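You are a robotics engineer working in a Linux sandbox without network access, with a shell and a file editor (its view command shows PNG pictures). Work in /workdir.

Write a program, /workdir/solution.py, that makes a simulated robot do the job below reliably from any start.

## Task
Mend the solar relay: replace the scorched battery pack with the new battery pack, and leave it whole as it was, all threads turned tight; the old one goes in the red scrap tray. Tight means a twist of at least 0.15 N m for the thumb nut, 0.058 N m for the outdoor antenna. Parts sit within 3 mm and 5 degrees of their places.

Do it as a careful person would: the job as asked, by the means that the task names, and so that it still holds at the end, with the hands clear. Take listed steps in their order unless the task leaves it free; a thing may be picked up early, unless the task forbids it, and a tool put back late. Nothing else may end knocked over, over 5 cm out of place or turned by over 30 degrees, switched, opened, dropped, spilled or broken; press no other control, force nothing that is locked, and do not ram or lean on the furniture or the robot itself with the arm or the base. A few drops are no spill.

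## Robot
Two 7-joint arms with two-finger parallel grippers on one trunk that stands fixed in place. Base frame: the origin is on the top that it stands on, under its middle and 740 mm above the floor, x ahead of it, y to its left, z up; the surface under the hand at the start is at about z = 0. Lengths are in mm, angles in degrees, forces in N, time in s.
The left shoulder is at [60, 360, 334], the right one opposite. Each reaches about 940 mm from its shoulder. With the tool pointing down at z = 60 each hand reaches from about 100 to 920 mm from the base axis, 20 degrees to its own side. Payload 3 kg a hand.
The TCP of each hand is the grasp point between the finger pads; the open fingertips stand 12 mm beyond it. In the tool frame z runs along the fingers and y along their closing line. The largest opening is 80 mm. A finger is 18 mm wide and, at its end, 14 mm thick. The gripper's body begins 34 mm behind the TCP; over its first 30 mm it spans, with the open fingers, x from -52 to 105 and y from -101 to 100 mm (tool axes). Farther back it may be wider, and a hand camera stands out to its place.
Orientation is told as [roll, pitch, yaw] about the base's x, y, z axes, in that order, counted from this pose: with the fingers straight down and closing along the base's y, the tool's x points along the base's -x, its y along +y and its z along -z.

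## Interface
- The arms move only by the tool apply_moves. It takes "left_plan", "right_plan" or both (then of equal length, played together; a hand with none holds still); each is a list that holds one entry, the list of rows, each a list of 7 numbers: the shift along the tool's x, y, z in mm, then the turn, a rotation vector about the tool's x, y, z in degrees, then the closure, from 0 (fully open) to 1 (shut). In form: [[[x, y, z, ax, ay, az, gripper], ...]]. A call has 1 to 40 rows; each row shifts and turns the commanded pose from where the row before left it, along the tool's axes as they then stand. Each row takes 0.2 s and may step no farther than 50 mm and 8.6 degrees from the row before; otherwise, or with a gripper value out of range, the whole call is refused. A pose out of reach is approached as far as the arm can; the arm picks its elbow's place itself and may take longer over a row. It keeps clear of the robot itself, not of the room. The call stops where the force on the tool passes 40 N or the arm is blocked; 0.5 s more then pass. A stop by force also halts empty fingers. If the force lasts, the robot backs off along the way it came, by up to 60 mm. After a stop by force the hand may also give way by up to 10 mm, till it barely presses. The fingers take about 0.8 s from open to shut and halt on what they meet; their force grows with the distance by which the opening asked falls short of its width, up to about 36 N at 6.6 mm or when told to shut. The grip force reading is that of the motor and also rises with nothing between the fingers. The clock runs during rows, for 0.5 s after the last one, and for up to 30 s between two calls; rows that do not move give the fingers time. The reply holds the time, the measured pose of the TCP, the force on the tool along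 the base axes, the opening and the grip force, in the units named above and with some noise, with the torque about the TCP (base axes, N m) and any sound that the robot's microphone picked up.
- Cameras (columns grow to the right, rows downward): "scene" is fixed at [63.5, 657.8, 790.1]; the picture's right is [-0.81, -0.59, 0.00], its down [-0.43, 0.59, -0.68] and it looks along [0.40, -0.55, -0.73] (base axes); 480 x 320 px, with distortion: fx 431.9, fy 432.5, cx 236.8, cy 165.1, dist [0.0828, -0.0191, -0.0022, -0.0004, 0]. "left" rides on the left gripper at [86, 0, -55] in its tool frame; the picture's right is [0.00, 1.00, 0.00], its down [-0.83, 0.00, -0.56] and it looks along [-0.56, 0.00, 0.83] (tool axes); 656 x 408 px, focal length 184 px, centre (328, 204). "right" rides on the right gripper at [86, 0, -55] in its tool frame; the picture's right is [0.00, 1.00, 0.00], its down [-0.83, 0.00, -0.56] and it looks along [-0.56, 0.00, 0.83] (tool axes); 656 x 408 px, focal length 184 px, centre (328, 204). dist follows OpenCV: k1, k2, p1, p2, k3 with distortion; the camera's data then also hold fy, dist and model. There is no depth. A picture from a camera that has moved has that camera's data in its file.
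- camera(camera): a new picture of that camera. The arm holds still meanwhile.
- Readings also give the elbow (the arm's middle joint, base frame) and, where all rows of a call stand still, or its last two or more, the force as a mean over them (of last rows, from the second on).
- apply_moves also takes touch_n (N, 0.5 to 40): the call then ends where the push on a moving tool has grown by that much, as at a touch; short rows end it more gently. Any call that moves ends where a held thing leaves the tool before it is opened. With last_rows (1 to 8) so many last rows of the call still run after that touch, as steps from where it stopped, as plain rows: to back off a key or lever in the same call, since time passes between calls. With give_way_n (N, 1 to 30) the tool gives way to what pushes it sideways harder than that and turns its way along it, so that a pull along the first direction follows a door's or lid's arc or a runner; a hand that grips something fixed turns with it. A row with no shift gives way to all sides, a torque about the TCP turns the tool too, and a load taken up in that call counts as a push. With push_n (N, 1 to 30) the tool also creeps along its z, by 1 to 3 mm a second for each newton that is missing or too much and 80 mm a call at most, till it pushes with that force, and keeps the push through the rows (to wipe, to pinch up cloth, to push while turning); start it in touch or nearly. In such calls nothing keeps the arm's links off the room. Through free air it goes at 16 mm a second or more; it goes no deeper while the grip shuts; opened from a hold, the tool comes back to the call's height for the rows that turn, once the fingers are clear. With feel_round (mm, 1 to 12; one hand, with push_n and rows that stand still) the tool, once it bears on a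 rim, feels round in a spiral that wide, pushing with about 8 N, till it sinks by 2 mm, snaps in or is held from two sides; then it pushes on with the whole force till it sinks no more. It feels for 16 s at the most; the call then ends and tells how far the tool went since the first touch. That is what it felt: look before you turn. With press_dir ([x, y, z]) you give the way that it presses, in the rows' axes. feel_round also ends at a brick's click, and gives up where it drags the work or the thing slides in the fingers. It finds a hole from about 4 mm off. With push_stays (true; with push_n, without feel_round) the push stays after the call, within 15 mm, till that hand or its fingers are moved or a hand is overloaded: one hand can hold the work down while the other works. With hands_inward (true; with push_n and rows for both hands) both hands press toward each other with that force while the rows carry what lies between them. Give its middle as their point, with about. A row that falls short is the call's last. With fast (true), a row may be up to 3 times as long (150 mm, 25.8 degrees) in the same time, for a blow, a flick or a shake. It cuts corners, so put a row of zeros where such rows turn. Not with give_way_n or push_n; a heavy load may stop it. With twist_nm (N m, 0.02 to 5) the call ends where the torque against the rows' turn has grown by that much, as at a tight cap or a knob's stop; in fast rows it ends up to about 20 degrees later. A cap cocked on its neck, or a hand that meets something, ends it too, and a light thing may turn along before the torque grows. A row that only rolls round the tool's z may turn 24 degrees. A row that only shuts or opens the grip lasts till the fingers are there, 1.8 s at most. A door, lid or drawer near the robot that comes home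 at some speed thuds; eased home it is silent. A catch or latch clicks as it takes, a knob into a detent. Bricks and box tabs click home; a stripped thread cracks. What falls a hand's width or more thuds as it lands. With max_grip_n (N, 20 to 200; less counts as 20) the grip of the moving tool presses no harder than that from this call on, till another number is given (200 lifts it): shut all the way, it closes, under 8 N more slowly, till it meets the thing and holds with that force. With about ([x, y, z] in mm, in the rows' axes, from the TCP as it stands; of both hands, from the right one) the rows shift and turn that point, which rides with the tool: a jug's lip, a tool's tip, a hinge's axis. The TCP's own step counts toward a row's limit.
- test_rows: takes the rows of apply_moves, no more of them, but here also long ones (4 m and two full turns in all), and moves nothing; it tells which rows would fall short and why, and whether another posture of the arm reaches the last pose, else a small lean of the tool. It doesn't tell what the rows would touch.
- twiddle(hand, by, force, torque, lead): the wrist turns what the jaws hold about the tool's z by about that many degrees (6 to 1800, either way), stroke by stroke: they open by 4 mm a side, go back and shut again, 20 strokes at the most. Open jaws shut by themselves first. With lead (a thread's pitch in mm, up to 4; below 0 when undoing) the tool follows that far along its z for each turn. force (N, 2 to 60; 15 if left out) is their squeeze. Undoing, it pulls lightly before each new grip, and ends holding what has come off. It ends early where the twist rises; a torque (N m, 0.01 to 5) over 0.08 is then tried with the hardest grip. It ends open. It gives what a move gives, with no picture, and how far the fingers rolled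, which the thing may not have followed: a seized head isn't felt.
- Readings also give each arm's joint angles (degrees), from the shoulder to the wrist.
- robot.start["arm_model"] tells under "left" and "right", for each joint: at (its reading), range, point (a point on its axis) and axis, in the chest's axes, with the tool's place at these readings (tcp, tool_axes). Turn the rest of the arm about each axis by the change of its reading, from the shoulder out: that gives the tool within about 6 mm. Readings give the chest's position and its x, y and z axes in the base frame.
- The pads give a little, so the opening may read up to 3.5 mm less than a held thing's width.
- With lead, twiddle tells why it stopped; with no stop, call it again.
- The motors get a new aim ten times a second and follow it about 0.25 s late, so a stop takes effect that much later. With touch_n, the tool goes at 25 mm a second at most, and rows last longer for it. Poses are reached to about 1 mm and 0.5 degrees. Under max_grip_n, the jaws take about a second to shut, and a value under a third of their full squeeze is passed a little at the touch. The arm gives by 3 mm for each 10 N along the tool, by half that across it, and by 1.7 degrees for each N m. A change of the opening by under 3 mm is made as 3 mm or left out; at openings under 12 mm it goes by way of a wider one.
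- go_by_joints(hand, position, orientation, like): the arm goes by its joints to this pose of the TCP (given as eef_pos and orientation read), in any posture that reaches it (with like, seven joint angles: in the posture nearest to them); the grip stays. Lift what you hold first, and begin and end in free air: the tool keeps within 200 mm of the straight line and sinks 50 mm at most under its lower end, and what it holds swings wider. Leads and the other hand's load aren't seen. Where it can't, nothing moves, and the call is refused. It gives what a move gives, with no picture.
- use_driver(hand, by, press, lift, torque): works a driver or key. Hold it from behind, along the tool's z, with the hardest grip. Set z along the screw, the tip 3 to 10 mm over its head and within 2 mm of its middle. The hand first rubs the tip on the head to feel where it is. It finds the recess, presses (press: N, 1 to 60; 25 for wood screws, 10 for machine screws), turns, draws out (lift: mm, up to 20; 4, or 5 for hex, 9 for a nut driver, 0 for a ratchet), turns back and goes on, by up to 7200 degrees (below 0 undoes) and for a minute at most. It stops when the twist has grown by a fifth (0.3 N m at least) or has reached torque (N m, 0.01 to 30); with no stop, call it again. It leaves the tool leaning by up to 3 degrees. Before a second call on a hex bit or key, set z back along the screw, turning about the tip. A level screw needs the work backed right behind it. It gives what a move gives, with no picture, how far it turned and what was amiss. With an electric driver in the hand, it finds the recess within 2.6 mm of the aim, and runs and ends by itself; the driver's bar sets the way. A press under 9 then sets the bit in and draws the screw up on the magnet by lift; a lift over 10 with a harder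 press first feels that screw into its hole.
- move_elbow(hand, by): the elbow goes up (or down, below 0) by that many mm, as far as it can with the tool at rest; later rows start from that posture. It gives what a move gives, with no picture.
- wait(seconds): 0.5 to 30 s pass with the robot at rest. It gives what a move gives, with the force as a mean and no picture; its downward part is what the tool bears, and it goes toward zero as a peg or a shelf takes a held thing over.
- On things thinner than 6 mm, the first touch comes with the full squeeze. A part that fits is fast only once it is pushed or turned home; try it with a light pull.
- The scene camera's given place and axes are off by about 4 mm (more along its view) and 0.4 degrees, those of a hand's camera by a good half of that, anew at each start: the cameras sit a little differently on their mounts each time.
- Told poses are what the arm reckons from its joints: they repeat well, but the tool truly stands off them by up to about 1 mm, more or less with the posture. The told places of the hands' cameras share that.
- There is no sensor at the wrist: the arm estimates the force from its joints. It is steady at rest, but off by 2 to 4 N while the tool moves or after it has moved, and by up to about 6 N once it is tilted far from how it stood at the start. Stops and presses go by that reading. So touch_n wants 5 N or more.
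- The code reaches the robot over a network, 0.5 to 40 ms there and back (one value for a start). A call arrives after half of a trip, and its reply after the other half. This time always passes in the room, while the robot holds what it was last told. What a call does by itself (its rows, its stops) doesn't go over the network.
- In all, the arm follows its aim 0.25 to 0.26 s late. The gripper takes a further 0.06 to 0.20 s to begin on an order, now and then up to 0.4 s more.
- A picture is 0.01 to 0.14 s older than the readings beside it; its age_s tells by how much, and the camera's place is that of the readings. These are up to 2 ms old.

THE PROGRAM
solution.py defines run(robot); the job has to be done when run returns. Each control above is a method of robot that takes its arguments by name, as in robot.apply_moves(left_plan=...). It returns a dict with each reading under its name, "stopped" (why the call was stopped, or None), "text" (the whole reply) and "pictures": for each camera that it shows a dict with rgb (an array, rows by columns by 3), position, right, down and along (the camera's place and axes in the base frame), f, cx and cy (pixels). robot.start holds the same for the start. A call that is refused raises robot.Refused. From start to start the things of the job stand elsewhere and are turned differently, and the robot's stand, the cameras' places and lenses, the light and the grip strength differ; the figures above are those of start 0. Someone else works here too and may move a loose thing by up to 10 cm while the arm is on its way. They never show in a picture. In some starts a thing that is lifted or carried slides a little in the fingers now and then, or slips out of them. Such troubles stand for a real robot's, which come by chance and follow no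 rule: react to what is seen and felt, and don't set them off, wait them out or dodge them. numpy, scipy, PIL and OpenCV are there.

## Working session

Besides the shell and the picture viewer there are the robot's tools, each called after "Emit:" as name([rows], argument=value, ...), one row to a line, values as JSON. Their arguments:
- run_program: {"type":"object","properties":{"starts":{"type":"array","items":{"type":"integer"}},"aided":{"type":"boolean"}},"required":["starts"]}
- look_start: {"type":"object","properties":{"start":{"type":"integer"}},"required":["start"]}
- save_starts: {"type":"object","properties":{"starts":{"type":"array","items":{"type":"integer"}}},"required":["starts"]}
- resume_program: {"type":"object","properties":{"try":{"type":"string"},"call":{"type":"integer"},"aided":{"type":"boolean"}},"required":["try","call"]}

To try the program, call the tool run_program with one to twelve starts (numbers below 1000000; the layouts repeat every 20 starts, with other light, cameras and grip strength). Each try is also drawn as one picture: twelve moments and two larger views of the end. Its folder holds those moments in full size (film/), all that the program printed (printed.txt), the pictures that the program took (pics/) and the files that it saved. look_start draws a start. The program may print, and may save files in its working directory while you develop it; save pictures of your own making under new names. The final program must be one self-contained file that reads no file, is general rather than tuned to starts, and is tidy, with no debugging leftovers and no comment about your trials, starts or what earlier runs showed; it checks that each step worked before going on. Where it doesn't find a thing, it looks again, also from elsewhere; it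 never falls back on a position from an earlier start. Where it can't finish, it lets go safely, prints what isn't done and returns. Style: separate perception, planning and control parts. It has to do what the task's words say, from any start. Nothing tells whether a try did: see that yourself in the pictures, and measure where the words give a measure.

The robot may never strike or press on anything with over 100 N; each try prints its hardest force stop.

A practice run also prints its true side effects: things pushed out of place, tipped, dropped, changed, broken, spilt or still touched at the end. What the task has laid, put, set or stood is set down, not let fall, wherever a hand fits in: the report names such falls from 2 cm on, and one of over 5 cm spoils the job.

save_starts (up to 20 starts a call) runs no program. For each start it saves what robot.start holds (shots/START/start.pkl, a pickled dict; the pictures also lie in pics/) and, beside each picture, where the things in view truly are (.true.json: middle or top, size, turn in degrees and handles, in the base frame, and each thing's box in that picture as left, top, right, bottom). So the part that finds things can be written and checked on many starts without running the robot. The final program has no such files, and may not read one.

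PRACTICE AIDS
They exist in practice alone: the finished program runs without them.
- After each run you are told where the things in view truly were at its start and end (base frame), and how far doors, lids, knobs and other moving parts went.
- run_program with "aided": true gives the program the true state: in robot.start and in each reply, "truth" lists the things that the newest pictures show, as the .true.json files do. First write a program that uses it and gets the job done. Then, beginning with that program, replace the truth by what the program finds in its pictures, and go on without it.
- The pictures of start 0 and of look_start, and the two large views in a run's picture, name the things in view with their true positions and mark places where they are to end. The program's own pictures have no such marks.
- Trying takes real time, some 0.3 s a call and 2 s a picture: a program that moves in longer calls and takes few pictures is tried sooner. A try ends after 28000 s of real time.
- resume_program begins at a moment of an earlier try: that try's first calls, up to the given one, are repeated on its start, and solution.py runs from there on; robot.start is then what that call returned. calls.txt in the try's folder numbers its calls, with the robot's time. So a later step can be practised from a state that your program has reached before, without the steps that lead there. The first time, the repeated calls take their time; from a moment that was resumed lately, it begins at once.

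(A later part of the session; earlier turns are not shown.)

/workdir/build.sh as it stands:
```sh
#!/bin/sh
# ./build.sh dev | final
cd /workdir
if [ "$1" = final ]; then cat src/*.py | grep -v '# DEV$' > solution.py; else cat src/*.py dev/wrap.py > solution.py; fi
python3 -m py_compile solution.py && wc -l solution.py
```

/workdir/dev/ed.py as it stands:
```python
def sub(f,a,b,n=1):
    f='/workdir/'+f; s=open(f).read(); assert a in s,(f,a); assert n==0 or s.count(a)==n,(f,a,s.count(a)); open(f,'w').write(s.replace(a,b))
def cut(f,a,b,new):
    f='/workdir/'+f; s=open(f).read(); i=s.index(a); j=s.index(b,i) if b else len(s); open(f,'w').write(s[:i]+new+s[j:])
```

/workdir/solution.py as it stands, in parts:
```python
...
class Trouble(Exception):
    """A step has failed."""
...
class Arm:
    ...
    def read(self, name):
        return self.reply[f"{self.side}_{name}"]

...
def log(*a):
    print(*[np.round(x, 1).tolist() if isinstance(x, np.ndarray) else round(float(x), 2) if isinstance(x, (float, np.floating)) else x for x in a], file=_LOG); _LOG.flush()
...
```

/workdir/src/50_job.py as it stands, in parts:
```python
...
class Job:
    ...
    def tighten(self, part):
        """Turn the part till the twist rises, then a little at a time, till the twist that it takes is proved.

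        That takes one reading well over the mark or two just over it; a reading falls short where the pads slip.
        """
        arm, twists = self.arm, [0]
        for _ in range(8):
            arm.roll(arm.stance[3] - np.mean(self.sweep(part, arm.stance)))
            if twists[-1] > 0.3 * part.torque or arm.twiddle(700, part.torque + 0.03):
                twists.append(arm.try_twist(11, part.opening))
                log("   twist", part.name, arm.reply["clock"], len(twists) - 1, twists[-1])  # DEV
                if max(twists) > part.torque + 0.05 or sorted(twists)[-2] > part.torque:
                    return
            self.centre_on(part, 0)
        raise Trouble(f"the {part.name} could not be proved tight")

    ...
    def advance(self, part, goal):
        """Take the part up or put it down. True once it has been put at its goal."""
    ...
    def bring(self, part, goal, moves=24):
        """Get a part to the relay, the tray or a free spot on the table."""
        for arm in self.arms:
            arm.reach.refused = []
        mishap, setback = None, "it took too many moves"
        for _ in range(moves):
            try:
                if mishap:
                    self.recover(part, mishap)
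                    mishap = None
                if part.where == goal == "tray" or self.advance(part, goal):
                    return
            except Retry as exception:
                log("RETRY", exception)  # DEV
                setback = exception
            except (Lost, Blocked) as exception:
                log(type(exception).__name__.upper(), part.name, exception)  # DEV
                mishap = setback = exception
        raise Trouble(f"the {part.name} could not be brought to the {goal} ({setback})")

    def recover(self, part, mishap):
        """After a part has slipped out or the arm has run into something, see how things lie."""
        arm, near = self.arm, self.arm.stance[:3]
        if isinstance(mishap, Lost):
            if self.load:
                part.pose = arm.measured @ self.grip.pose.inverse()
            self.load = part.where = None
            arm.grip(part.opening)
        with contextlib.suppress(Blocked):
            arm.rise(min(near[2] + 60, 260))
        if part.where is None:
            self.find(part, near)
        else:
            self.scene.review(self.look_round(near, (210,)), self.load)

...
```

```bash
cd /workdir; ./build.sh final; grep -n "log(\|report(\|snapshot(\|DEV" solution.py; awk 'length>120' solution.py; python3 -m pyflakes solution.py 2>&1 | head; cat src/10_geometry.py | head -104; cat src/20_vision.py
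```

```text
2340 solution.py
python3.13: No module named pyflakes
# =============================================================================
# Geometry
# =============================================================================

def turn(vector):
    """Rotation matrix of a rotation vector in degrees."""
    return Rotation.from_rotvec(np.asarray(vector, float), degrees=True).as_matrix()


def wrap(angle, period=360.0):
    return (angle + period / 2) % period - period / 2


def unit(v):
    return v / np.maximum(np.linalg.norm(v, axis=-1, keepdims=True), 1e-9)


class Pose:
    """A rigid transform; `a @ b` chains poses or moves points."""

    def __init__(self, R=None, t=(0, 0, 0)):
        self.R = np.eye(3) if R is None else R
        self.t = np.array(t, float)

    @staticmethod
    def flat(x, y, z=0.0, yaw=0.0):
        return Pose(turn([0, 0, yaw]), (x, y, z))

    def __matmul__(self, other):
        if isinstance(other, Pose):
            return Pose(self.R @ other.R, self.R @ other.t + self.t)
        return np.asarray(other, float) @ self.R.T + self.t

    def inverse(self):
        return Pose(self.R.T, -self.R.T @ self.t)

    def shifted(self, x=0.0, y=0.0, z=0.0):
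        return Pose(self.R, self.t + (x, y, z))

    @property
    def yaw(self):
        return math.degrees(math.atan2(self.R[1, 0], self.R[0, 0]))

    @property
    def tilt(self):
        return math.degrees(math.acos(np.clip(self.R[2, 2], -1, 1)))


(WOOD, GREY, WHITE, PAPER, DARK, HOLE, BLUE, NAVY, RED, ORANGE, BROWN, YELLOW, ANY, GLOSSY, HAND) = range(15)


def ring(radius, z, x=0.0, y=0.0, n=20):
    a = np.arange(n) * 2 * np.pi / n
    return np.c_[x + radius * np.cos(a), y + radius * np.sin(a), np.full(n, float(z))]


def rect(lx, ly, z, x=0.0, y=0.0, cut=0.0):
    """A level rectangle, anticlockwise, with its corners cut off by `cut`."""
    a, b = lx / 2, ly / 2
    half = [(a, cut - b), (a, b - cut), (a - cut, b), (cut - a, b)] if cut else [(a, -b), (a, b)]
    return np.array([(x + s * p, y + s * q, z) for s in (1, -1) for p, q in half], float)


def along_edge(a, b, spacing):
    n = max(1, round(float(np.linalg.norm(b - a)) / spacing))
    return a + np.outer((np.arange(n) + 0.5) / n, b - a)


class Solid:
    """A convex body lofted through level outlines. Marks are patches on its top."""

    def __init__(self, colour, *outlines, marks=(), traced=True):
        self.colour, self.outlines, self.marks, self.traced = colour, outlines, marks, traced
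        self.corners = np.vstack(outlines)
        self.centre = self.corners.mean(0)
        self.radius = np.linalg.norm(self.corners - self.centre, axis=1).max()
        n = len(outlines[0])
        self.faces = [outlines[0][::-1], outlines[-1]]
        for low, high in zip(outlines, outlines[1:]):
            self.faces += [np.array([low[i], low[(i + 1) % n], high[(i + 1) % n], high[i]]) for i in range(n)]
        self.normals = unit(np.array([np.cross(f[2] - f[0], f[1] - f[-1]) * -1 for f in self.faces]))
        self.offsets = np.array([f[0] @ m for f, m in zip(self.faces, self.normals)])

    def edges(self):
        """Each edge as its two ends and the normals of the faces that meet there."""
        n, levels, normals = len(self.outlines[0]), len(self.outlines), self.normals
        for k, outline in enumerate(self.outlines):
            for i in range(n):
                below = normals[0] if k == 0 else normals[2 + (k - 1) * n + i]
                above = normals[1] if k == levels - 1 else normals[2 + k * n + i]
                yield outline[i], outline[(i + 1) % n], below, above
                if k < levels - 1:
                    yield outline[i], self.outlines[k + 1][i], above, normals[2 + k * n + (i - 1) % n]
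        for _, outline in self.marks:
            for a, b in zip(outline, np.roll(outline, -1, 0)):
                yield a, b, normals[1], -normals[1]

    def colour_at(self, points, on_top):
        colours = np.full(len(points), self.colour)
        for colour, outline in self.marks:
            sides = np.roll(outline, -1, 0) - outline
            gap = points[:, None, :2] - outline[:, :2]
            inside = (sides[:, 0] * gap[..., 1] - sides[:, 1] * gap[..., 0] >= 0).all(1)
            colours[inside & on_top] = colour
# =============================================================================
# Perception
# =============================================================================

WOOD_RGB = np.array([0.61, 0.50, 0.35], np.float32)


def band(value, low, high, soft):
    """1 between low and high, fading to 0 over `soft` on either side."""
    return np.clip(np.minimum(value - low, high - value) / soft + 1, 0, 1)


def balance(rgb):
    """Remove colour cast and exposure, with the table's wood as the reference."""
    image = rgb.astype(np.float32) / 255
    hue, sat, val = cv2.split(cv2.cvtColor(image, cv2.COLOR_RGB2HSV))
    wood = (hue > 24) & (hue < 48) & (sat > 0.33) & (sat < 0.68) & (val > 0.25)
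    if wood.mean() < 0.02:
        return image
    return image * (WOOD_RGB / np.median(image[wood], axis=0))


def classify(image):
    """How well each pixel fits each colour class, from 0 to 1."""
    hue, sat, val = cv2.split(cv2.cvtColor(image, cv2.COLOR_RGB2HSV))
    warm = wrap(hue)
    chroma = sat * val
    fit = np.zeros((HAND + 1, *hue.shape), np.float32)
    fit[WOOD] = band(warm, 29, 42, 5) * band(sat, 0.33, 0.55, 0.1) * band(val, 0.33, 9, 0.12)
    fit[GREY] = fit[WHITE] = band(sat, -1, 0.17, 0.12) * band(val, 0.3, 9, 0.12)
    fit[DARK] = band(val, -1, 0.22, 0.12) * band(chroma, -1, 0.06, 0.05)
    shade = val / cv2.dilate(val, np.ones((9, 9))).clip(0.1)
    fit[HOLE] = np.maximum(band(val, -1, 0.22, 0.1), band(shade, -1, 0.5, 0.2))
    fit[BLUE] = band(hue, 210, 240, 14) * band(sat, 0.42, 9, 0.22) * band(chroma, 0.1, 9, 0.075)
    fit[NAVY] = band(hue, 205, 260, 25) * band(chroma, 0.05, 0.22, 0.04) * band(val, -1, 0.45, 0.15)
    fit[RED] = band(warm, -15, 6, 7) * band(sat, 0.42, 9, 0.17)
    fit[ORANGE] = band(warm, 14, 25, 5) * band(sat, 0.62, 9, 0.1)
    fit[BROWN] = np.maximum(band(warm, 14, 32, 5) * band(chroma, 0.04, 0.19, 0.04) * band(val, -1, 0.5, 0.1),
                            band(warm, 14, 37, 4) * band(chroma, 0.04, 9, 0.04) * band(val, -1, 0.28, 0.06))
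    fit[PAPER] = np.maximum(fit[WHITE], band(warm, 37, 60, 4) * band(sat, -1, 0.38, 0.1) * band(val, 0.3, 9, 0.1))
    fit[YELLOW] = band(warm, 36, 55, 8) * band(sat, 0.5, 9, 0.25)
    return fit


class View:
    """One picture of a hand camera, with the hand that blocks part of it."""

    def __init__(self, picture, mount, tcp, opening):
        self.image = balance(picture["rgb"])
        self.fit = classify(self.image)
        axes = Rotation.from_matrix(np.column_stack([picture["right"], picture["down"], picture["along"]]))
        self.hand = Thing("hand", hand_model(opening), Pose(axes.as_matrix() @ CAMERA_IN_TOOL.R.T, tcp))
        self.told = self.hand.pose @ CAMERA_IN_TOOL
        self.focal = picture["f"]
        self.middle = np.array([picture["cx"], picture["cy"]]) - 0.5
        self.size = np.array(self.image.shape[1::-1])
        self.mount, self.opening = mount, opening

    @property
    def camera(self):
        return self.told @ self.mount.error

    def project(self, points):
        local = self.camera.inverse() @ points
        depth = np.maximum(local[..., 2:], 1.0)
        return local[..., :2] / depth * self.focal + self.middle

    def rays(self, pixels):
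        return unit(np.c_[(pixels - self.middle) / self.focal, np.ones(len(pixels))] @ self.camera.R.T)

    def contains(self, pixels, margin=0):
        return ((pixels >= margin) & (pixels <= self.size - 1 - margin)).all(-1)

    def fit_at(self, colours, pixels):
        index = np.clip(np.rint(pixels), 0, self.size - 1).astype(int)
        return self.fit[colours, index[..., 1], index[..., 0]]

    def cast(self, pixels, things):
        """What should show at these pixels: distance, colour class and index of the thing."""
        origin, rays = self.camera.t, self.rays(pixels)
        distance, colour, owner = np.full(len(rays), np.inf), np.full(len(rays), WOOD), np.full(len(rays), -1)
        for index, thing in enumerate([*things, self.hand]):
            start, local = thing.pose.inverse() @ origin, rays @ thing.pose.R
            for solid in thing.model.solids:
                to_centre = solid.centre - start
                near = np.flatnonzero(to_centre @ to_centre - (local @ to_centre) ** 2 < solid.radius ** 2)
                if not len(near):
                    continue
                reach, face = solid.hit(start, local[near])
                first = reach < distance[near]
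                seen = near[first]
                distance[seen], owner[seen] = reach[first], index
                colour[seen] = solid.colour_at(start + local[seen] * reach[first, None], face[first] == 1)
        return distance, colour, owner


class Mount:
    """How a camera truly sits, relative to the place that is told for it."""

    def __init__(self):
        self.error, self.known = Pose(), False

    def vector(self):
        return np.r_[self.error.t, Rotation.from_matrix(self.error.R).as_rotvec(degrees=True)]


def outline(view, things, others):
    """Points where `things` should show a change of colour, with their direction in the picture."""
    parts = []
    for thing in things:
        model = thing.model
        towards = thing.pose.inverse() @ view.camera.t - model.points
        rim = (towards * model.left).sum(1) * (towards * model.right).sum(1) < 0
        parts.append(np.c_[thing.pose @ model.points[rim], model.tangents[rim] @ thing.pose.R.T])
    points, tangents = np.hsplit(np.vstack(parts), 2)
    pixels = view.project(points)
    along = unit(view.project(points + 0.1 * tangents) - pixels)
    normals = np.c_[along[:, 1], -along[:, 0]]
    keep = view.contains(pixels, 4)
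    points, pixels, normals = points[keep], pixels[keep], normals[keep]
    sides = np.vstack([pixels - 0.6 * normals, pixels + 0.6 * normals])
    distance, colour, _ = [a.reshape(2, -1) for a in view.cast(sides, [*things, *others])]
    own = np.linalg.norm(points - view.camera.t, axis=1)
    keep = (distance.min(0) > own * 0.975 - 1) & (colour[0] != colour[1]) & (colour.max(0) <= ANY)
    return points[keep], pixels[keep], normals[keep], colour[:, keep]


def trace(view, pixels, normals, colours, reach):
    """Find each expected change of colour along its normal: offset in pixels and confidence."""
    steps = np.arange(-reach - 2.5, reach + 2.75, 0.5)
    line = (pixels[:, None] + steps[:, None] * normals[:, None]).astype(np.float32)
    aside = 0.8 * np.c_[-normals[:, 1], normals[:, 0]].astype(np.float32)[:, None]
    profile = sum(cv2.remap(view.image, line + k * aside, None, cv2.INTER_LINEAR, borderMode=cv2.BORDER_REPLICATE)
                  for k in (-1, 0, 1)) / 3
    change = profile[:, 6:-4] - profile[:, 4:-6]
    grey = change.mean(2, keepdims=True)
    strength = np.sqrt((grey ** 2).sum(2) + 3 * ((change - grey) ** 2).sum(2))
    lead = view.fit_at(colours[0][:, None], line) - view.fit_at(colours[1][:, None], line)
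    right_way = np.clip(lead[:, 2:-8] - lead[:, 8:-2], 0, 1)
    for alike in ((BROWN, WOOD), (BROWN, PAPER), (WHITE, GREY)):
        right_way[np.isin(colours, alike).all(0)] = 1
    offsets = steps[5:-5]
    peak = np.zeros(strength.shape, bool)
    peak[:, 1:-1] = (strength[:, 1:-1] >= strength[:, :-2]) & (strength[:, 1:-1] > strength[:, 2:])
    merit = peak * right_way * np.minimum(strength / 0.08, 1) * strength ** 0.25
    best = np.clip((merit * np.exp(-0.5 * (offsets / reach) ** 2)).argmax(1), 1, len(offsets) - 2)
    row = np.arange(len(best))
    before, here, after = (strength[row, best + k] for k in (-1, 0, 1))
    shift = np.clip(0.5 * (before - after) / np.minimum(before - 2 * here + after, -1e-6), -0.5, 0.5)
    confidence = (peak * right_way * np.minimum(strength / 0.08, 1))[row, best]
    return offsets[best] + 0.5 * shift, confidence


def sensitivity(view, points, normals, pivot):
    """Pixels along the normals per mm and degree of the thing (base axes) and of the mount."""
    camera = view.camera
    local = camera.inverse() @ points
    slope = np.c_[normals, -(normals * local[:, :2]).sum(1) / local[:, 2]] * (view.focal / local[:, 2:])
    world = slope @ camera.R.T
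    return np.c_[world, np.radians(np.cross(points - pivot, world)), -slope, -np.radians(np.cross(local, slope))]


class Fit:
    """The outcome of fitting: the move that lays the things on the pictures, and how well.

    edges, area: the shares of the outline and of the colours that match. evidence: below 1 if little is in view.
    """

    def __init__(self, things, move, edges, area, evidence):
        self.move, self.edges, self.area = move, edges, area
        self.count = round(100 * evidence)  # DEV
        self.things = [thing.at(move @ thing.pose) for thing in things]
        self.pose = self.things[0].pose
        self.quality = edges * area * min(1.0, evidence)


def best(*fits):
    return max(fits, key=lambda fit: fit.quality)


RESTING = (30, 30, 0.02, 0.02, 0.02, 30)
STILL = (3, 3, 0.02, 0.02, 0.02, 6)
SEATED = (1.5, 1.5, 1, 1.5, 1.5, 5)
LIFTED = (3, 3, 3, 2, 2, 6)
FREE = (30, 30, 10, 8, 8, 30)
IN_HAND = (4, 0.6, 4, 1, 4, 1.5)
ROUND_IN_HAND = (0.25, 0.25, 3, 0.2, 0.3, 0.02)
MOUNT_SPREAD = np.array([2.5, 2.5, 3.5, 0.2, 0.2, 0.2])


def fit_pose(things, views, others=(), spread=RESTING, axes=None, reaches=(7, 4, 2.5, 2), calibrate=False):
    """Move `things` as one body till their outlines lie on the pictures' edges.

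    spread: how far the body may be from its pose along and about `axes` (base axes if None).
    calibrate: fit the camera's mount too, which takes views from several sides.
    """
    axes = np.eye(3) if axes is None else axes
    frame = np.kron(np.eye(2), axes)
    firm = np.r_[1 / np.square(spread), 1 / MOUNT_SPREAD ** 2 if calibrate else np.full(6, 1e12)]
    pivot, state, move = things[0].centre, np.zeros(12), Pose()
    mount = views[0].mount
    if calibrate:
        state[6:] = mount.vector()
    edges = evidence = 0
    for reach in reaches:
        rows, offsets, trust = [], [], []
        for view in views:
            points, pixels, normals, colours = outline(view, [t.at(move @ t.pose) for t in things], others)
            if len(points):
                offset, confidence = trace(view, pixels, normals, colours, reach)
                rows.append(sensitivity(view, points, normals, move @ pivot))
                offsets.append(offset)
                trust.append(confidence)
        if not rows:
            return Fit(things, move, 0, 0, 0)
        evidence = sum(min(1, len(offset) / 12) for offset in offsets) / min(2, len(views))
        rows, offsets, trust = np.vstack(rows), np.concatenate(offsets), np.concatenate(trust)
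        rows[:, :6] = rows[:, :6] @ frame
        noise = 0.3 * math.sqrt(max(1.0, len(offsets) / (30 * len(views))))
        step = np.zeros(12)
        for scale in np.geomspace(reach, max(0.5, reach / 5), 6):
            weight = trust / (1 + ((offsets - rows @ step) / scale) ** 2) ** 2 / noise ** 2
            step = np.linalg.solve(rows.T * weight @ rows + np.diag(firm), rows.T @ (weight * offsets) - firm * state)
        state += step
        R = turn(axes @ state[3:6])
        move = Pose(R, pivot + axes @ state[:3] - R @ pivot)
        if calibrate:
            mount.error = Pose(turn(state[9:]), state[6:9])
        edges = np.mean((np.abs(offsets - rows @ step) < 0.9) & (trust > 0.25))
    return Fit(things, move, edges, agreement([t.at(move @ t.pose) for t in things], views, others), evidence)


def fit_mount(things, views, others):
    return fit_pose(things, views, others, reaches=(9, 7, 5, 4, 3, 2, 2), calibrate=True)


def agreement(things, views, others=()):
    """How well the pictures show the colours that `things` should have, from 0 to 1."""
    total, count = np.zeros(HAND + 1), np.zeros(HAND + 1)
    corners = np.vstack([t.pose @ t.model.corners for t in things])
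    for view in views:
        frame = np.clip(view.project(corners), 0, view.size - 1)
        low, high = frame.min(0), frame.max(0)
        step = max(1.0, math.sqrt(np.prod(high - low) / 2500))
        pixels = np.mgrid[low[0]:high[0]:step, low[1]:high[1]:step].reshape(2, -1).T
        _, colour, owner = view.cast(pixels, [*things, *others])
        mine = (owner >= 0) & (owner < len(things)) & (colour < ANY)
        np.add.at(total, colour[mine], view.fit_at(colour[mine], pixels[mine]))
        np.add.at(count, colour[mine], 1)
    weight = np.sqrt(count)
    return float((total / np.maximum(count, 1)) @ weight / weight.sum()) if count.any() else 0.0


CAMERA_IN_TOOL = Pose(turn([0, -34.23, 0]) @ turn([0, 0, 90]), (85.7, 0, -54.2))


def hand_model(opening):
    """What the gripper hides from its own camera, a little oversize, in the tool frame."""
    solids = [box(HAND, 58, 220, -90, -32, traced=False)]
    for side in (1, -1):
        def cut(z, inner, outer):
            return rect(21, outer - inner, z, 0, side * (opening / 2 + (inner + outer) / 2))
        solids += [Solid(HAND, cut(-10, -1.5, 20), cut(13.5, -1.5, 16), traced=False),
                   Solid(HAND, cut(-26, 14, 38), cut(-8, 2, 20), traced=False),
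                   Solid(HAND, cut(-36, 8, 42), cut(-22, 8, 36), traced=False)]
    return Model(solids)
```

Emit:
run_program(starts=[6100,6101,6102,6103,6104,6105,6106,6107,6108,6109])

```text
start 6100: the program ran to its end; ended at 880 s after 545 calls; force stops 0; side effects: none; picture: runs/069_start6100/film.png
truly, at the start (base frame, mm): relay base middle [373.0, 83.0, 38.0], turned -167.0 degrees; solar cover middle [373.0, 83.0, 47.0], turned -167.0 degrees; new battery pack middle [346.0, 285.0, 10.0], turned -117.0 degrees; thumb nut middle [416.0, 93.0, 75.0], turned -167.0 degrees; thumb nut middle [330.0, 73.0, 75.0], turned -167.0 degrees; outdoor antenna middle [447.0, 74.0, 115.0], turned -167.0 degrees; red scrap tray top [397.0, -251.0, 4.0], turned -86.0 degrees; leaflet middle [614.0, 206.0, 133.0], turned -82.0 degrees; red scrap tray middle [397.0, -251.0, 12.0], turned -86.0 degrees
truly, at the end (base frame, mm): relay base middle [374.0, 81.0, 38.0], turned -164.0 degrees; solar cover middle [374.0, 81.0, 47.0], turned -163.0 degrees; new battery pack middle [374.0, 81.0, 20.0], turned -164.0 degrees; thumb nut middle [416.0, 93.0, 75.0], turned 97.0 degrees; thumb nut middle [331.0, 68.0, 75.0], turned 118.0 degrees; outdoor antenna middle [448.0, 75.0, 115.0], turned -27.0 degrees; scorched battery pack middle [397.0, -250.0, 14.0], turned 95.0 degrees; red scrap tray top [397.0, -251.0, 4.0], turned -86.0 degrees; brown postal box lid flap middle [303.0, -870.0, 2.0], turned to 0.0 degrees (shut 90.0, open 0.0)
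truly, parts that move: brown postal box lid flap turns from 90 (shut) to 0 (open) degrees: 0 at the start, 0 to 0 on the way, 0 at the end
The relay is mended.

start 6101: the program ran to its end; ended at 854 s after 536 calls; force stops 0; side effects: none; picture: runs/069_start6101/film.png
truly, at the start (base frame, mm): relay base middle [227.0, 111.0, 38.0], turned -117.0 degrees; solar cover middle [227.0, 111.0, 47.0], turned -117.0 degrees; new battery pack middle [385.0, 22.0, 10.0], turned -90.0 degrees; thumb nut middle [247.0, 150.0, 75.0], turned -117.0 degrees; thumb nut middle [207.0, 71.0, 75.0], turned -117.0 degrees; outdoor antenna middle [282.0, 161.0, 115.0], turned -117.0 degrees; red scrap tray top [350.0, -181.0, 4.0], turned -125.0 degrees; leaflet middle [623.0, 146.0, 133.0], turned -81.0 degrees; red scrap tray middle [350.0, -181.0, 12.0], turned -125.0 degrees
truly, at the end (base frame, mm): relay base middle [225.0, 109.0, 38.0], turned -115.0 degrees; solar cover middle [224.0, 109.0, 47.0], turned -115.0 degrees; new battery pack middle [225.0, 109.0, 20.0], turned -114.0 degrees; red scrap tray top [350.0, -181.0, 4.0], turned -125.0 degrees; brown postal box lid flap middle [303.0, -870.0, 2.0], turned to 0.0 degrees (shut 90.0, open 0.0)
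truly, parts that move: brown postal box lid flap turns from 90 (shut) to 0 (open) degrees: 0 at the start, 0 to 0 on the way, 0 at the end
The relay is mended.

start 6102: the program ran to its end; ended at 875 s after 537 calls; force stops 0; side effects: none; picture: runs/069_start6102/film.png
truly, at the start (base frame, mm): relay base middle [278.0, 56.0, 38.0], turned -132.0 degrees; solar cover middle [278.0, 56.0, 47.0], turned -132.0 degrees; new battery pack middle [282.0, 228.0, 10.0], turned 177.0 degrees; thumb nut middle [308.0, 89.0, 75.0], turned -132.0 degrees; thumb nut middle [249.0, 24.0, 75.0], turned -132.0 degrees; outdoor antenna middle [345.0, 91.0, 115.0], turned -132.0 degrees; red scrap tray top [293.0, -167.0, 4.0], turned 145.0 degrees; leaflet middle [567.0, -147.0, 133.0], turned -77.0 degrees
truly, at the end (base frame, mm): relay base middle [279.0, 54.0, 38.0], turned -129.0 degrees; solar cover middle [279.0, 54.0, 47.0], turned -129.0 degrees; outdoor antenna middle [343.0, 91.0, 115.0], turned 84.0 degrees
The relay is mended.

start 6103: the program ran to its end; ended at 948 s after 589 calls; force stops 0; side effects: none; picture: runs/069_start6103/film.png
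truly, at the start (base frame, mm): relay base middle [186.0, 128.0, 38.0], turned -72.0 degrees; solar cover middle [186.0, 128.0, 47.0], turned -72.0 degrees; new battery pack middle [329.0, 118.0, 10.0], turned -13.0 degrees; thumb nut middle [173.0, 170.0, 75.0], turned -72.0 degrees; thumb nut middle [199.0, 86.0, 75.0], turned -72.0 degrees; outdoor antenna middle [189.0, 202.0, 115.0], turned -72.0 degrees; red scrap tray top [320.0, -94.0, 4.0], turned -58.0 degrees; leaflet middle [576.0, 55.0, 133.0], turned -91.0 degrees; red scrap tray middle [320.0, -94.0, 12.0], turned -58.0 degrees
truly, at the end (base frame, mm): relay base middle [183.0, 130.0, 38.0], turned -73.0 degrees; solar cover middle [184.0, 130.0, 47.0], turned -73.0 degrees; new battery pack middle [183.0, 130.0, 20.0], turned -74.0 degrees; thumb nut middle [171.0, 172.0, 75.0], turned -140.0 degrees; outdoor antenna middle [188.0, 204.0, 115.0], turned 162.0 degrees
The relay is mended.

start 6104: the program ran to its end; ended at 949 s after 586 calls; force stops 0; side effects: none; picture: runs/069_start6104/film.png
truly, at the start (base frame, mm): relay base middle [176.0, 68.0, 38.0], turned -122.0 degrees; solar cover middle [176.0, 68.0, 47.0], turned -122.0 degrees; new battery pack middle [321.0, 172.0, 10.0], turned -113.0 degrees; thumb nut middle [200.0, 105.0, 75.0], turned -122.0 degrees; thumb nut middle [153.0, 31.0, 75.0], turned -122.0 degrees; outdoor antenna middle [235.0, 114.0, 115.0], turned -122.0 degrees; red scrap tray top [511.0, -96.0, 4.0], turned -84.0 degrees; leaflet middle [620.0, 232.0, 133.0], turned -90.0 degrees; red scrap tray middle [511.0, -96.0, 12.0], turned -84.0 degrees
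truly, at the end (base frame, mm): relay base middle [176.0, 65.0, 38.0], turned -118.0 degrees; solar cover middle [176.0, 64.0, 47.0], turned -118.0 degrees; new battery pack middle [176.0, 65.0, 20.0], turned -118.0 degrees; thumb nut middle [197.0, 104.0, 75.0], turned 173.0 degrees; thumb nut middle [156.0, 26.0, 75.0], turned 166.0 degrees; outdoor antenna middle [232.0, 114.0, 115.0], turned 93.0 degrees; red scrap tray top [511.0, -96.0, 4.0], turned -84.0 degrees; brown postal box lid flap middle [303.0, -870.0, 2.0], turned to 0.0 degrees (shut 90.0, open 0.0)
truly, parts that move: brown postal box lid flap turns from 90 (shut) to 0 (open) degrees: 0 at the start, 0 to 0 on the way, 0 at the end
The relay is mended.

start 6105: the program ran to its end; ended at 977 s after 586 calls; force stops 0; side effects: none; picture: runs/069_start6105/film.png
truly, at the start (base frame, mm): relay base middle [333.0, 184.0, 38.0], turned -135.0 degrees; solar cover middle [333.0, 184.0, 47.0], turned -135.0 degrees; new battery pack middle [520.0, 317.0, 10.0], turned 76.0 degrees; thumb nut middle [364.0, 215.0, 75.0], turned -135.0 degrees; thumb nut middle [302.0, 153.0, 75.0], turned -135.0 degrees; outdoor antenna middle [401.0, 215.0, 115.0], turned -135.0 degrees; red scrap tray top [332.0, -108.0, 4.0], turned -65.0 degrees; leaflet middle [629.0, -72.0, 133.0], turned -96.0 degrees; red scrap tray middle [332.0, -108.0, 12.0], turned -65.0 degrees
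truly, at the end (base frame, mm): relay base middle [337.0, 185.0, 38.0], turned -133.0 degrees; battery clamp middle [337.0, 185.0, 38.0], turned -133.0 degrees; short sleeve middle [367.0, 217.0, 41.0], turned -137.0 degrees; short sleeve middle [307.0, 153.0, 41.0], turned 135.0 degrees; radio board middle [337.0, 185.0, 54.0], turned -133.0 degrees; solar cover middle [337.0, 185.0, 47.0], turned -133.0 degrees; new battery pack middle [337.0, 185.0, 20.0], turned -133.0 degrees; thumb nut middle [367.0, 217.0, 75.0], turned 152.0 degrees; thumb nut middle [307.0, 152.0, 75.0], turned 163.0 degrees; outdoor antenna middle [404.0, 218.0, 115.0], turned 90.0 degrees; scorched battery pack middle [332.0, -107.0, 14.0], turned -65.0 degrees
The relay is mended.

start 6106: the program ran to its end; ended at 921 s after 574 calls; force stops 0; side effects: none; picture: runs/069_start6106/film.png
truly, at the start (base frame, mm): relay base middle [336.0, 65.0, 38.0], turned -119.0 degrees; solar cover middle [336.0, 65.0, 47.0], turned -119.0 degrees; new battery pack middle [445.0, 211.0, 10.0], turned -9.0 degrees; thumb nut middle [357.0, 103.0, 75.0], turned -119.0 degrees; thumb nut middle [314.0, 26.0, 75.0], turned -119.0 degrees; outdoor antenna middle [392.0, 113.0, 115.0], turned -119.0 degrees; red scrap tray top [367.0, -178.0, 4.0], turned -38.0 degrees; leaflet middle [598.0, -187.0, 133.0], turned -86.0 degrees; red scrap tray middle [367.0, -178.0, 12.0], turned -38.0 degrees
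truly, at the end (base frame, mm): relay base middle [338.0, 63.0, 38.0], turned -118.0 degrees; solar cover middle [339.0, 63.0, 47.0], turned -118.0 degrees; new battery pack middle [338.0, 63.0, 20.0], turned -118.0 degrees; thumb nut middle [359.0, 102.0, 75.0], turned -86.0 degrees; thumb nut middle [318.0, 24.0, 75.0], turned 155.0 degrees; outdoor antenna middle [394.0, 113.0, 115.0], turned 96.0 degrees; scorched battery pack middle [366.0, -178.0, 14.0], turned -38.0 degrees; red scrap tray top [367.0, -178.0, 4.0], turned -38.0 degrees
The relay is mended.

start 6107: the program ran to its end; ended at 924 s after 569 calls; force stops 0; side effects: none; picture: runs/069_start6107/film.png
truly, at the start (base frame, mm): relay base middle [262.0, -135.0, 38.0], turned -112.0 degrees; solar cover middle [262.0, -135.0, 47.0], turned -112.0 degrees; new battery pack middle [338.0, 163.0, 10.0], turned 31.0 degrees; thumb nut middle [279.0, -94.0, 75.0], turned -112.0 degrees; thumb nut middle [246.0, -176.0, 75.0], turned -112.0 degrees; outdoor antenna middle [312.0, -80.0, 115.0], turned -112.0 degrees; red scrap tray top [227.0, -377.0, 4.0], turned -103.0 degrees; leaflet middle [559.0, -13.0, 133.0], turned -90.0 degrees; red scrap tray middle [227.0, -377.0, 12.0], turned -103.0 degrees
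truly, at the end (base frame, mm): relay base middle [264.0, -133.0, 38.0], turned -117.0 degrees; solar cover middle [264.0, -133.0, 47.0], turned -117.0 degrees; thumb nut middle [284.0, -93.0, 75.0], turned 165.0 degrees; thumb nut middle [244.0, -172.0, 75.0], turned -153.0 degrees; outdoor antenna middle [319.0, -82.0, 115.0], turned 112.0 degrees; scorched battery pack middle [234.0, -353.0, 14.0], turned -132.0 degrees; red scrap tray top [227.0, -377.0, 4.0], turned -103.0 degrees
The relay is mended.

start 6108: the program ran to its end; ended at 940 s after 578 calls; force stops 0; side effects: none; picture: runs/069_start6108/film.png
truly, at the start (base frame, mm): relay base middle [386.0, 166.0, 38.0], turned -85.0 degrees; solar cover middle [386.0, 166.0, 47.0], turned -85.0 degrees; new battery pack middle [303.0, 365.0, 10.0], turned 140.0 degrees; thumb nut middle [382.0, 210.0, 75.0], turned -85.0 degrees; thumb nut middle [389.0, 122.0, 75.0], turned -85.0 degrees; outdoor antenna middle [406.0, 238.0, 115.0], turned -85.0 degrees; red scrap tray top [362.0, -110.0, 4.0], turned -106.0 degrees; leaflet middle [597.0, 183.0, 133.0], turned -80.0 degrees; red scrap tray middle [362.0, -110.0, 12.0], turned -106.0 degrees
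truly, at the end (base frame, mm): relay base middle [391.0, 169.0, 38.0], turned -87.0 degrees; solar cover middle [392.0, 169.0, 47.0], turned -86.0 degrees; new battery pack middle [391.0, 169.0, 20.0], turned -87.0 degrees; thumb nut middle [388.0, 213.0, 75.0], turned -155.0 degrees; thumb nut middle [394.0, 125.0, 75.0], turned 165.0 degrees; outdoor antenna middle [413.0, 240.0, 115.0], turned 131.0 degrees; scorched battery pack middle [362.0, -109.0, 14.0], turned -106.0 degrees; red scrap tray top [362.0, -110.0, 4.0], turned -106.0 degrees
The relay is mended.

start 6109: the program ran to its end; ended at 936 s after 568 calls; force stops 0; side effects: none; picture: runs/069_start6109/film.png
truly, at the start (base frame, mm): relay base middle [209.0, -123.0, 38.0], turned -123.0 degrees; solar cover middle [209.0, -123.0, 47.0], turned -123.0 degrees; new battery pack middle [197.0, 105.0, 10.0], turned 70.0 degrees; thumb nut middle [233.0, -86.0, 75.0], turned -123.0 degrees; thumb nut middle [185.0, -160.0, 75.0], turned -123.0 degrees; outdoor antenna middle [269.0, -78.0, 115.0], turned -123.0 degrees; red scrap tray top [378.0, -341.0, 4.0], turned -84.0 degrees; leaflet middle [588.0, 48.0, 133.0], turned -90.0 degrees; red scrap tray middle [378.0, -341.0, 12.0], turned -84.0 degrees
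truly, at the end (base frame, mm): relay base middle [207.0, -121.0, 38.0], turned -124.0 degrees; solar cover middle [206.0, -122.0, 47.0], turned -124.0 degrees; thumb nut middle [231.0, -85.0, 75.0], turned 154.0 degrees; thumb nut middle [182.0, -158.0, 75.0], turned 65.0 degrees; outdoor antenna middle [267.0, -78.0, 115.0], turned 94.0 degrees; scorched battery pack middle [377.0, -322.0, 14.0], turned -83.0 degrees; red scrap tray top [378.0, -342.0, 4.0], turned -84.0 degrees
The relay is mended.
```

```bash
cd /workdir; ls runs/069_start6100 runs/069_start6100/film; tail -25 runs/069_start6100/calls.txt | cut -c1-220; cat > dev/ends.py <<'E'
import sys,glob,os,cv2,numpy as np
ims=[]
for d in sys.argv[1:]:
    fs=sorted((f for f in glob.glob(d+'/pics/*.png')),key=lambda f:int(os.path.basename(f).split('_')[0]))
    im=cv2.imread(fs[-2])[::-1,::-1]; im=cv2.resize(im[130:370,188:468],None,fx=1.1,fy=1.1,interpolation=cv2.INTER_CUBIC).copy()
    cv2.putText(im,d[-4:],(3,14),0,.5,(0,255,255),1); ims.append(im)
while len(ims)%5: ims.append(ims[0]*0)
cv2.imwrite('pics/ends.png',np.vstack([np.hstack(ims[i:i+5]) for i in range(0,len(ims),5)]))
E
python3 dev/ends.py runs/069_*
```

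```text
runs/069_start6100:
calls.txt
film
film.png
pics
printed.txt
solution.py

runs/069_start6100/film:
00_0s.png
01_44s.png
02_70s.png
03_107s.png
04_157s.png
05_223s.png
06_274s.png
07_382s.png
08_529s.png
09_693s.png
10_772s.png
11_880s.png
521 824.1 s apply_moves
522 825.1 s apply_moves
523 826.6 s apply_moves
524 827.5 s apply_moves
525 827.5 s camera
526 828.8 s apply_moves
527 829.9 s apply_moves
528 856.2 s twiddle
529 857.4 s apply_moves
530 859.1 s apply_moves
531 860.0 s apply_moves
532 860.9 s apply_moves
533 862.6 s apply_moves
534 862.6 s camera
535 862.8 s test_rows
536 864.5 s apply_moves
537 864.5 s camera
538 864.6 s test_rows
539 868.3 s apply_moves
540 868.3 s camera
541 868.4 s test_rows
542 872.1 s apply_moves
543 872.2 s camera
544 872.6 s test_rows
545 880.3 s apply_moves
```

View /workdir/pics/ends.png

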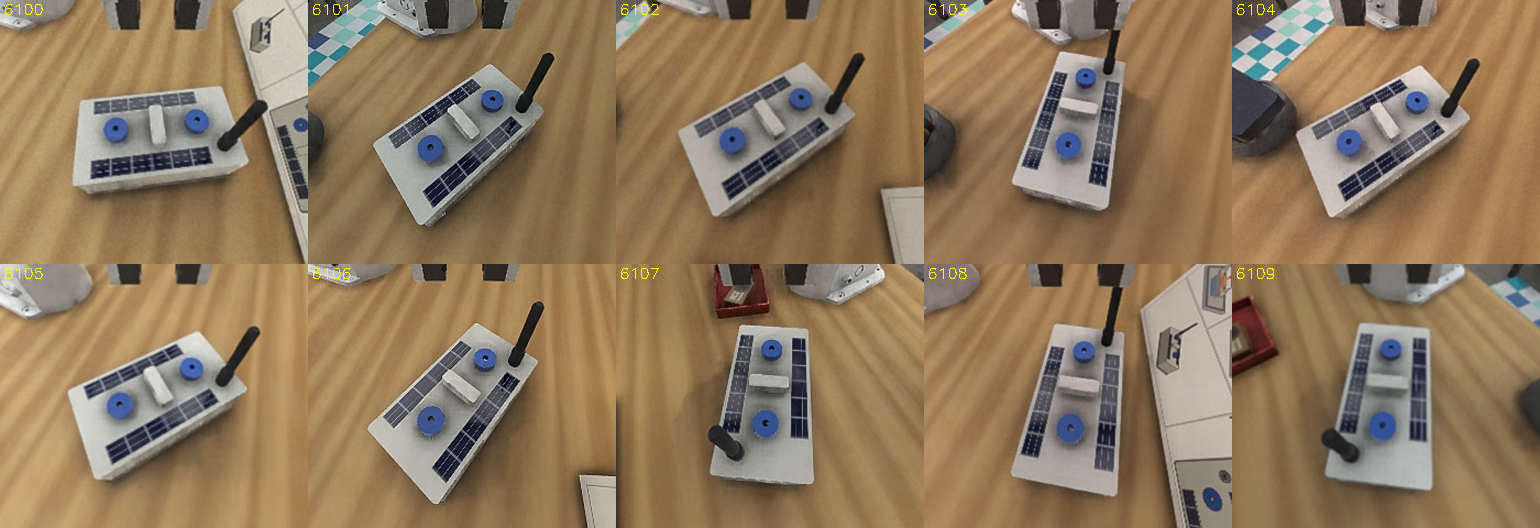

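```bash
cd /workdir; cp solution.py dev/final_069.py; python3 - <<'E'
exec(open('dev/ed.py').read())
sub('src/50_job.py','''sorted(twists)[-2] > part.torque:
                    return
''','''sorted(twists)[-2] > part.torque:
                    print(f"The {part.name} is tight: it took {max(twists):.2f} N m.")
                    return
''')
cut('src/50_job.py','''        mishap, setback = None, "it took too many moves"''','''    def recover(''','''        mishap = None
        for _ in range(moves):
            try:
                if mishap:
                    self.recover(part, mishap)
                    mishap = None
                if part.where == goal == "tray" or self.advance(part, goal):
                    return
            except (Retry, Lost, Blocked) as setback:
                print(f"Setback with the {part.name}: {setback}.")
                log(type(setback).__name__.upper(), part.name, setback)  # DEV
                mishap = mishap if isinstance(setback, Retry) else setback
        raise Trouble(f"the {part.name} could not be brought to the {goal}")

''')
E
./build.sh final
```

```text
2340 solution.py
```

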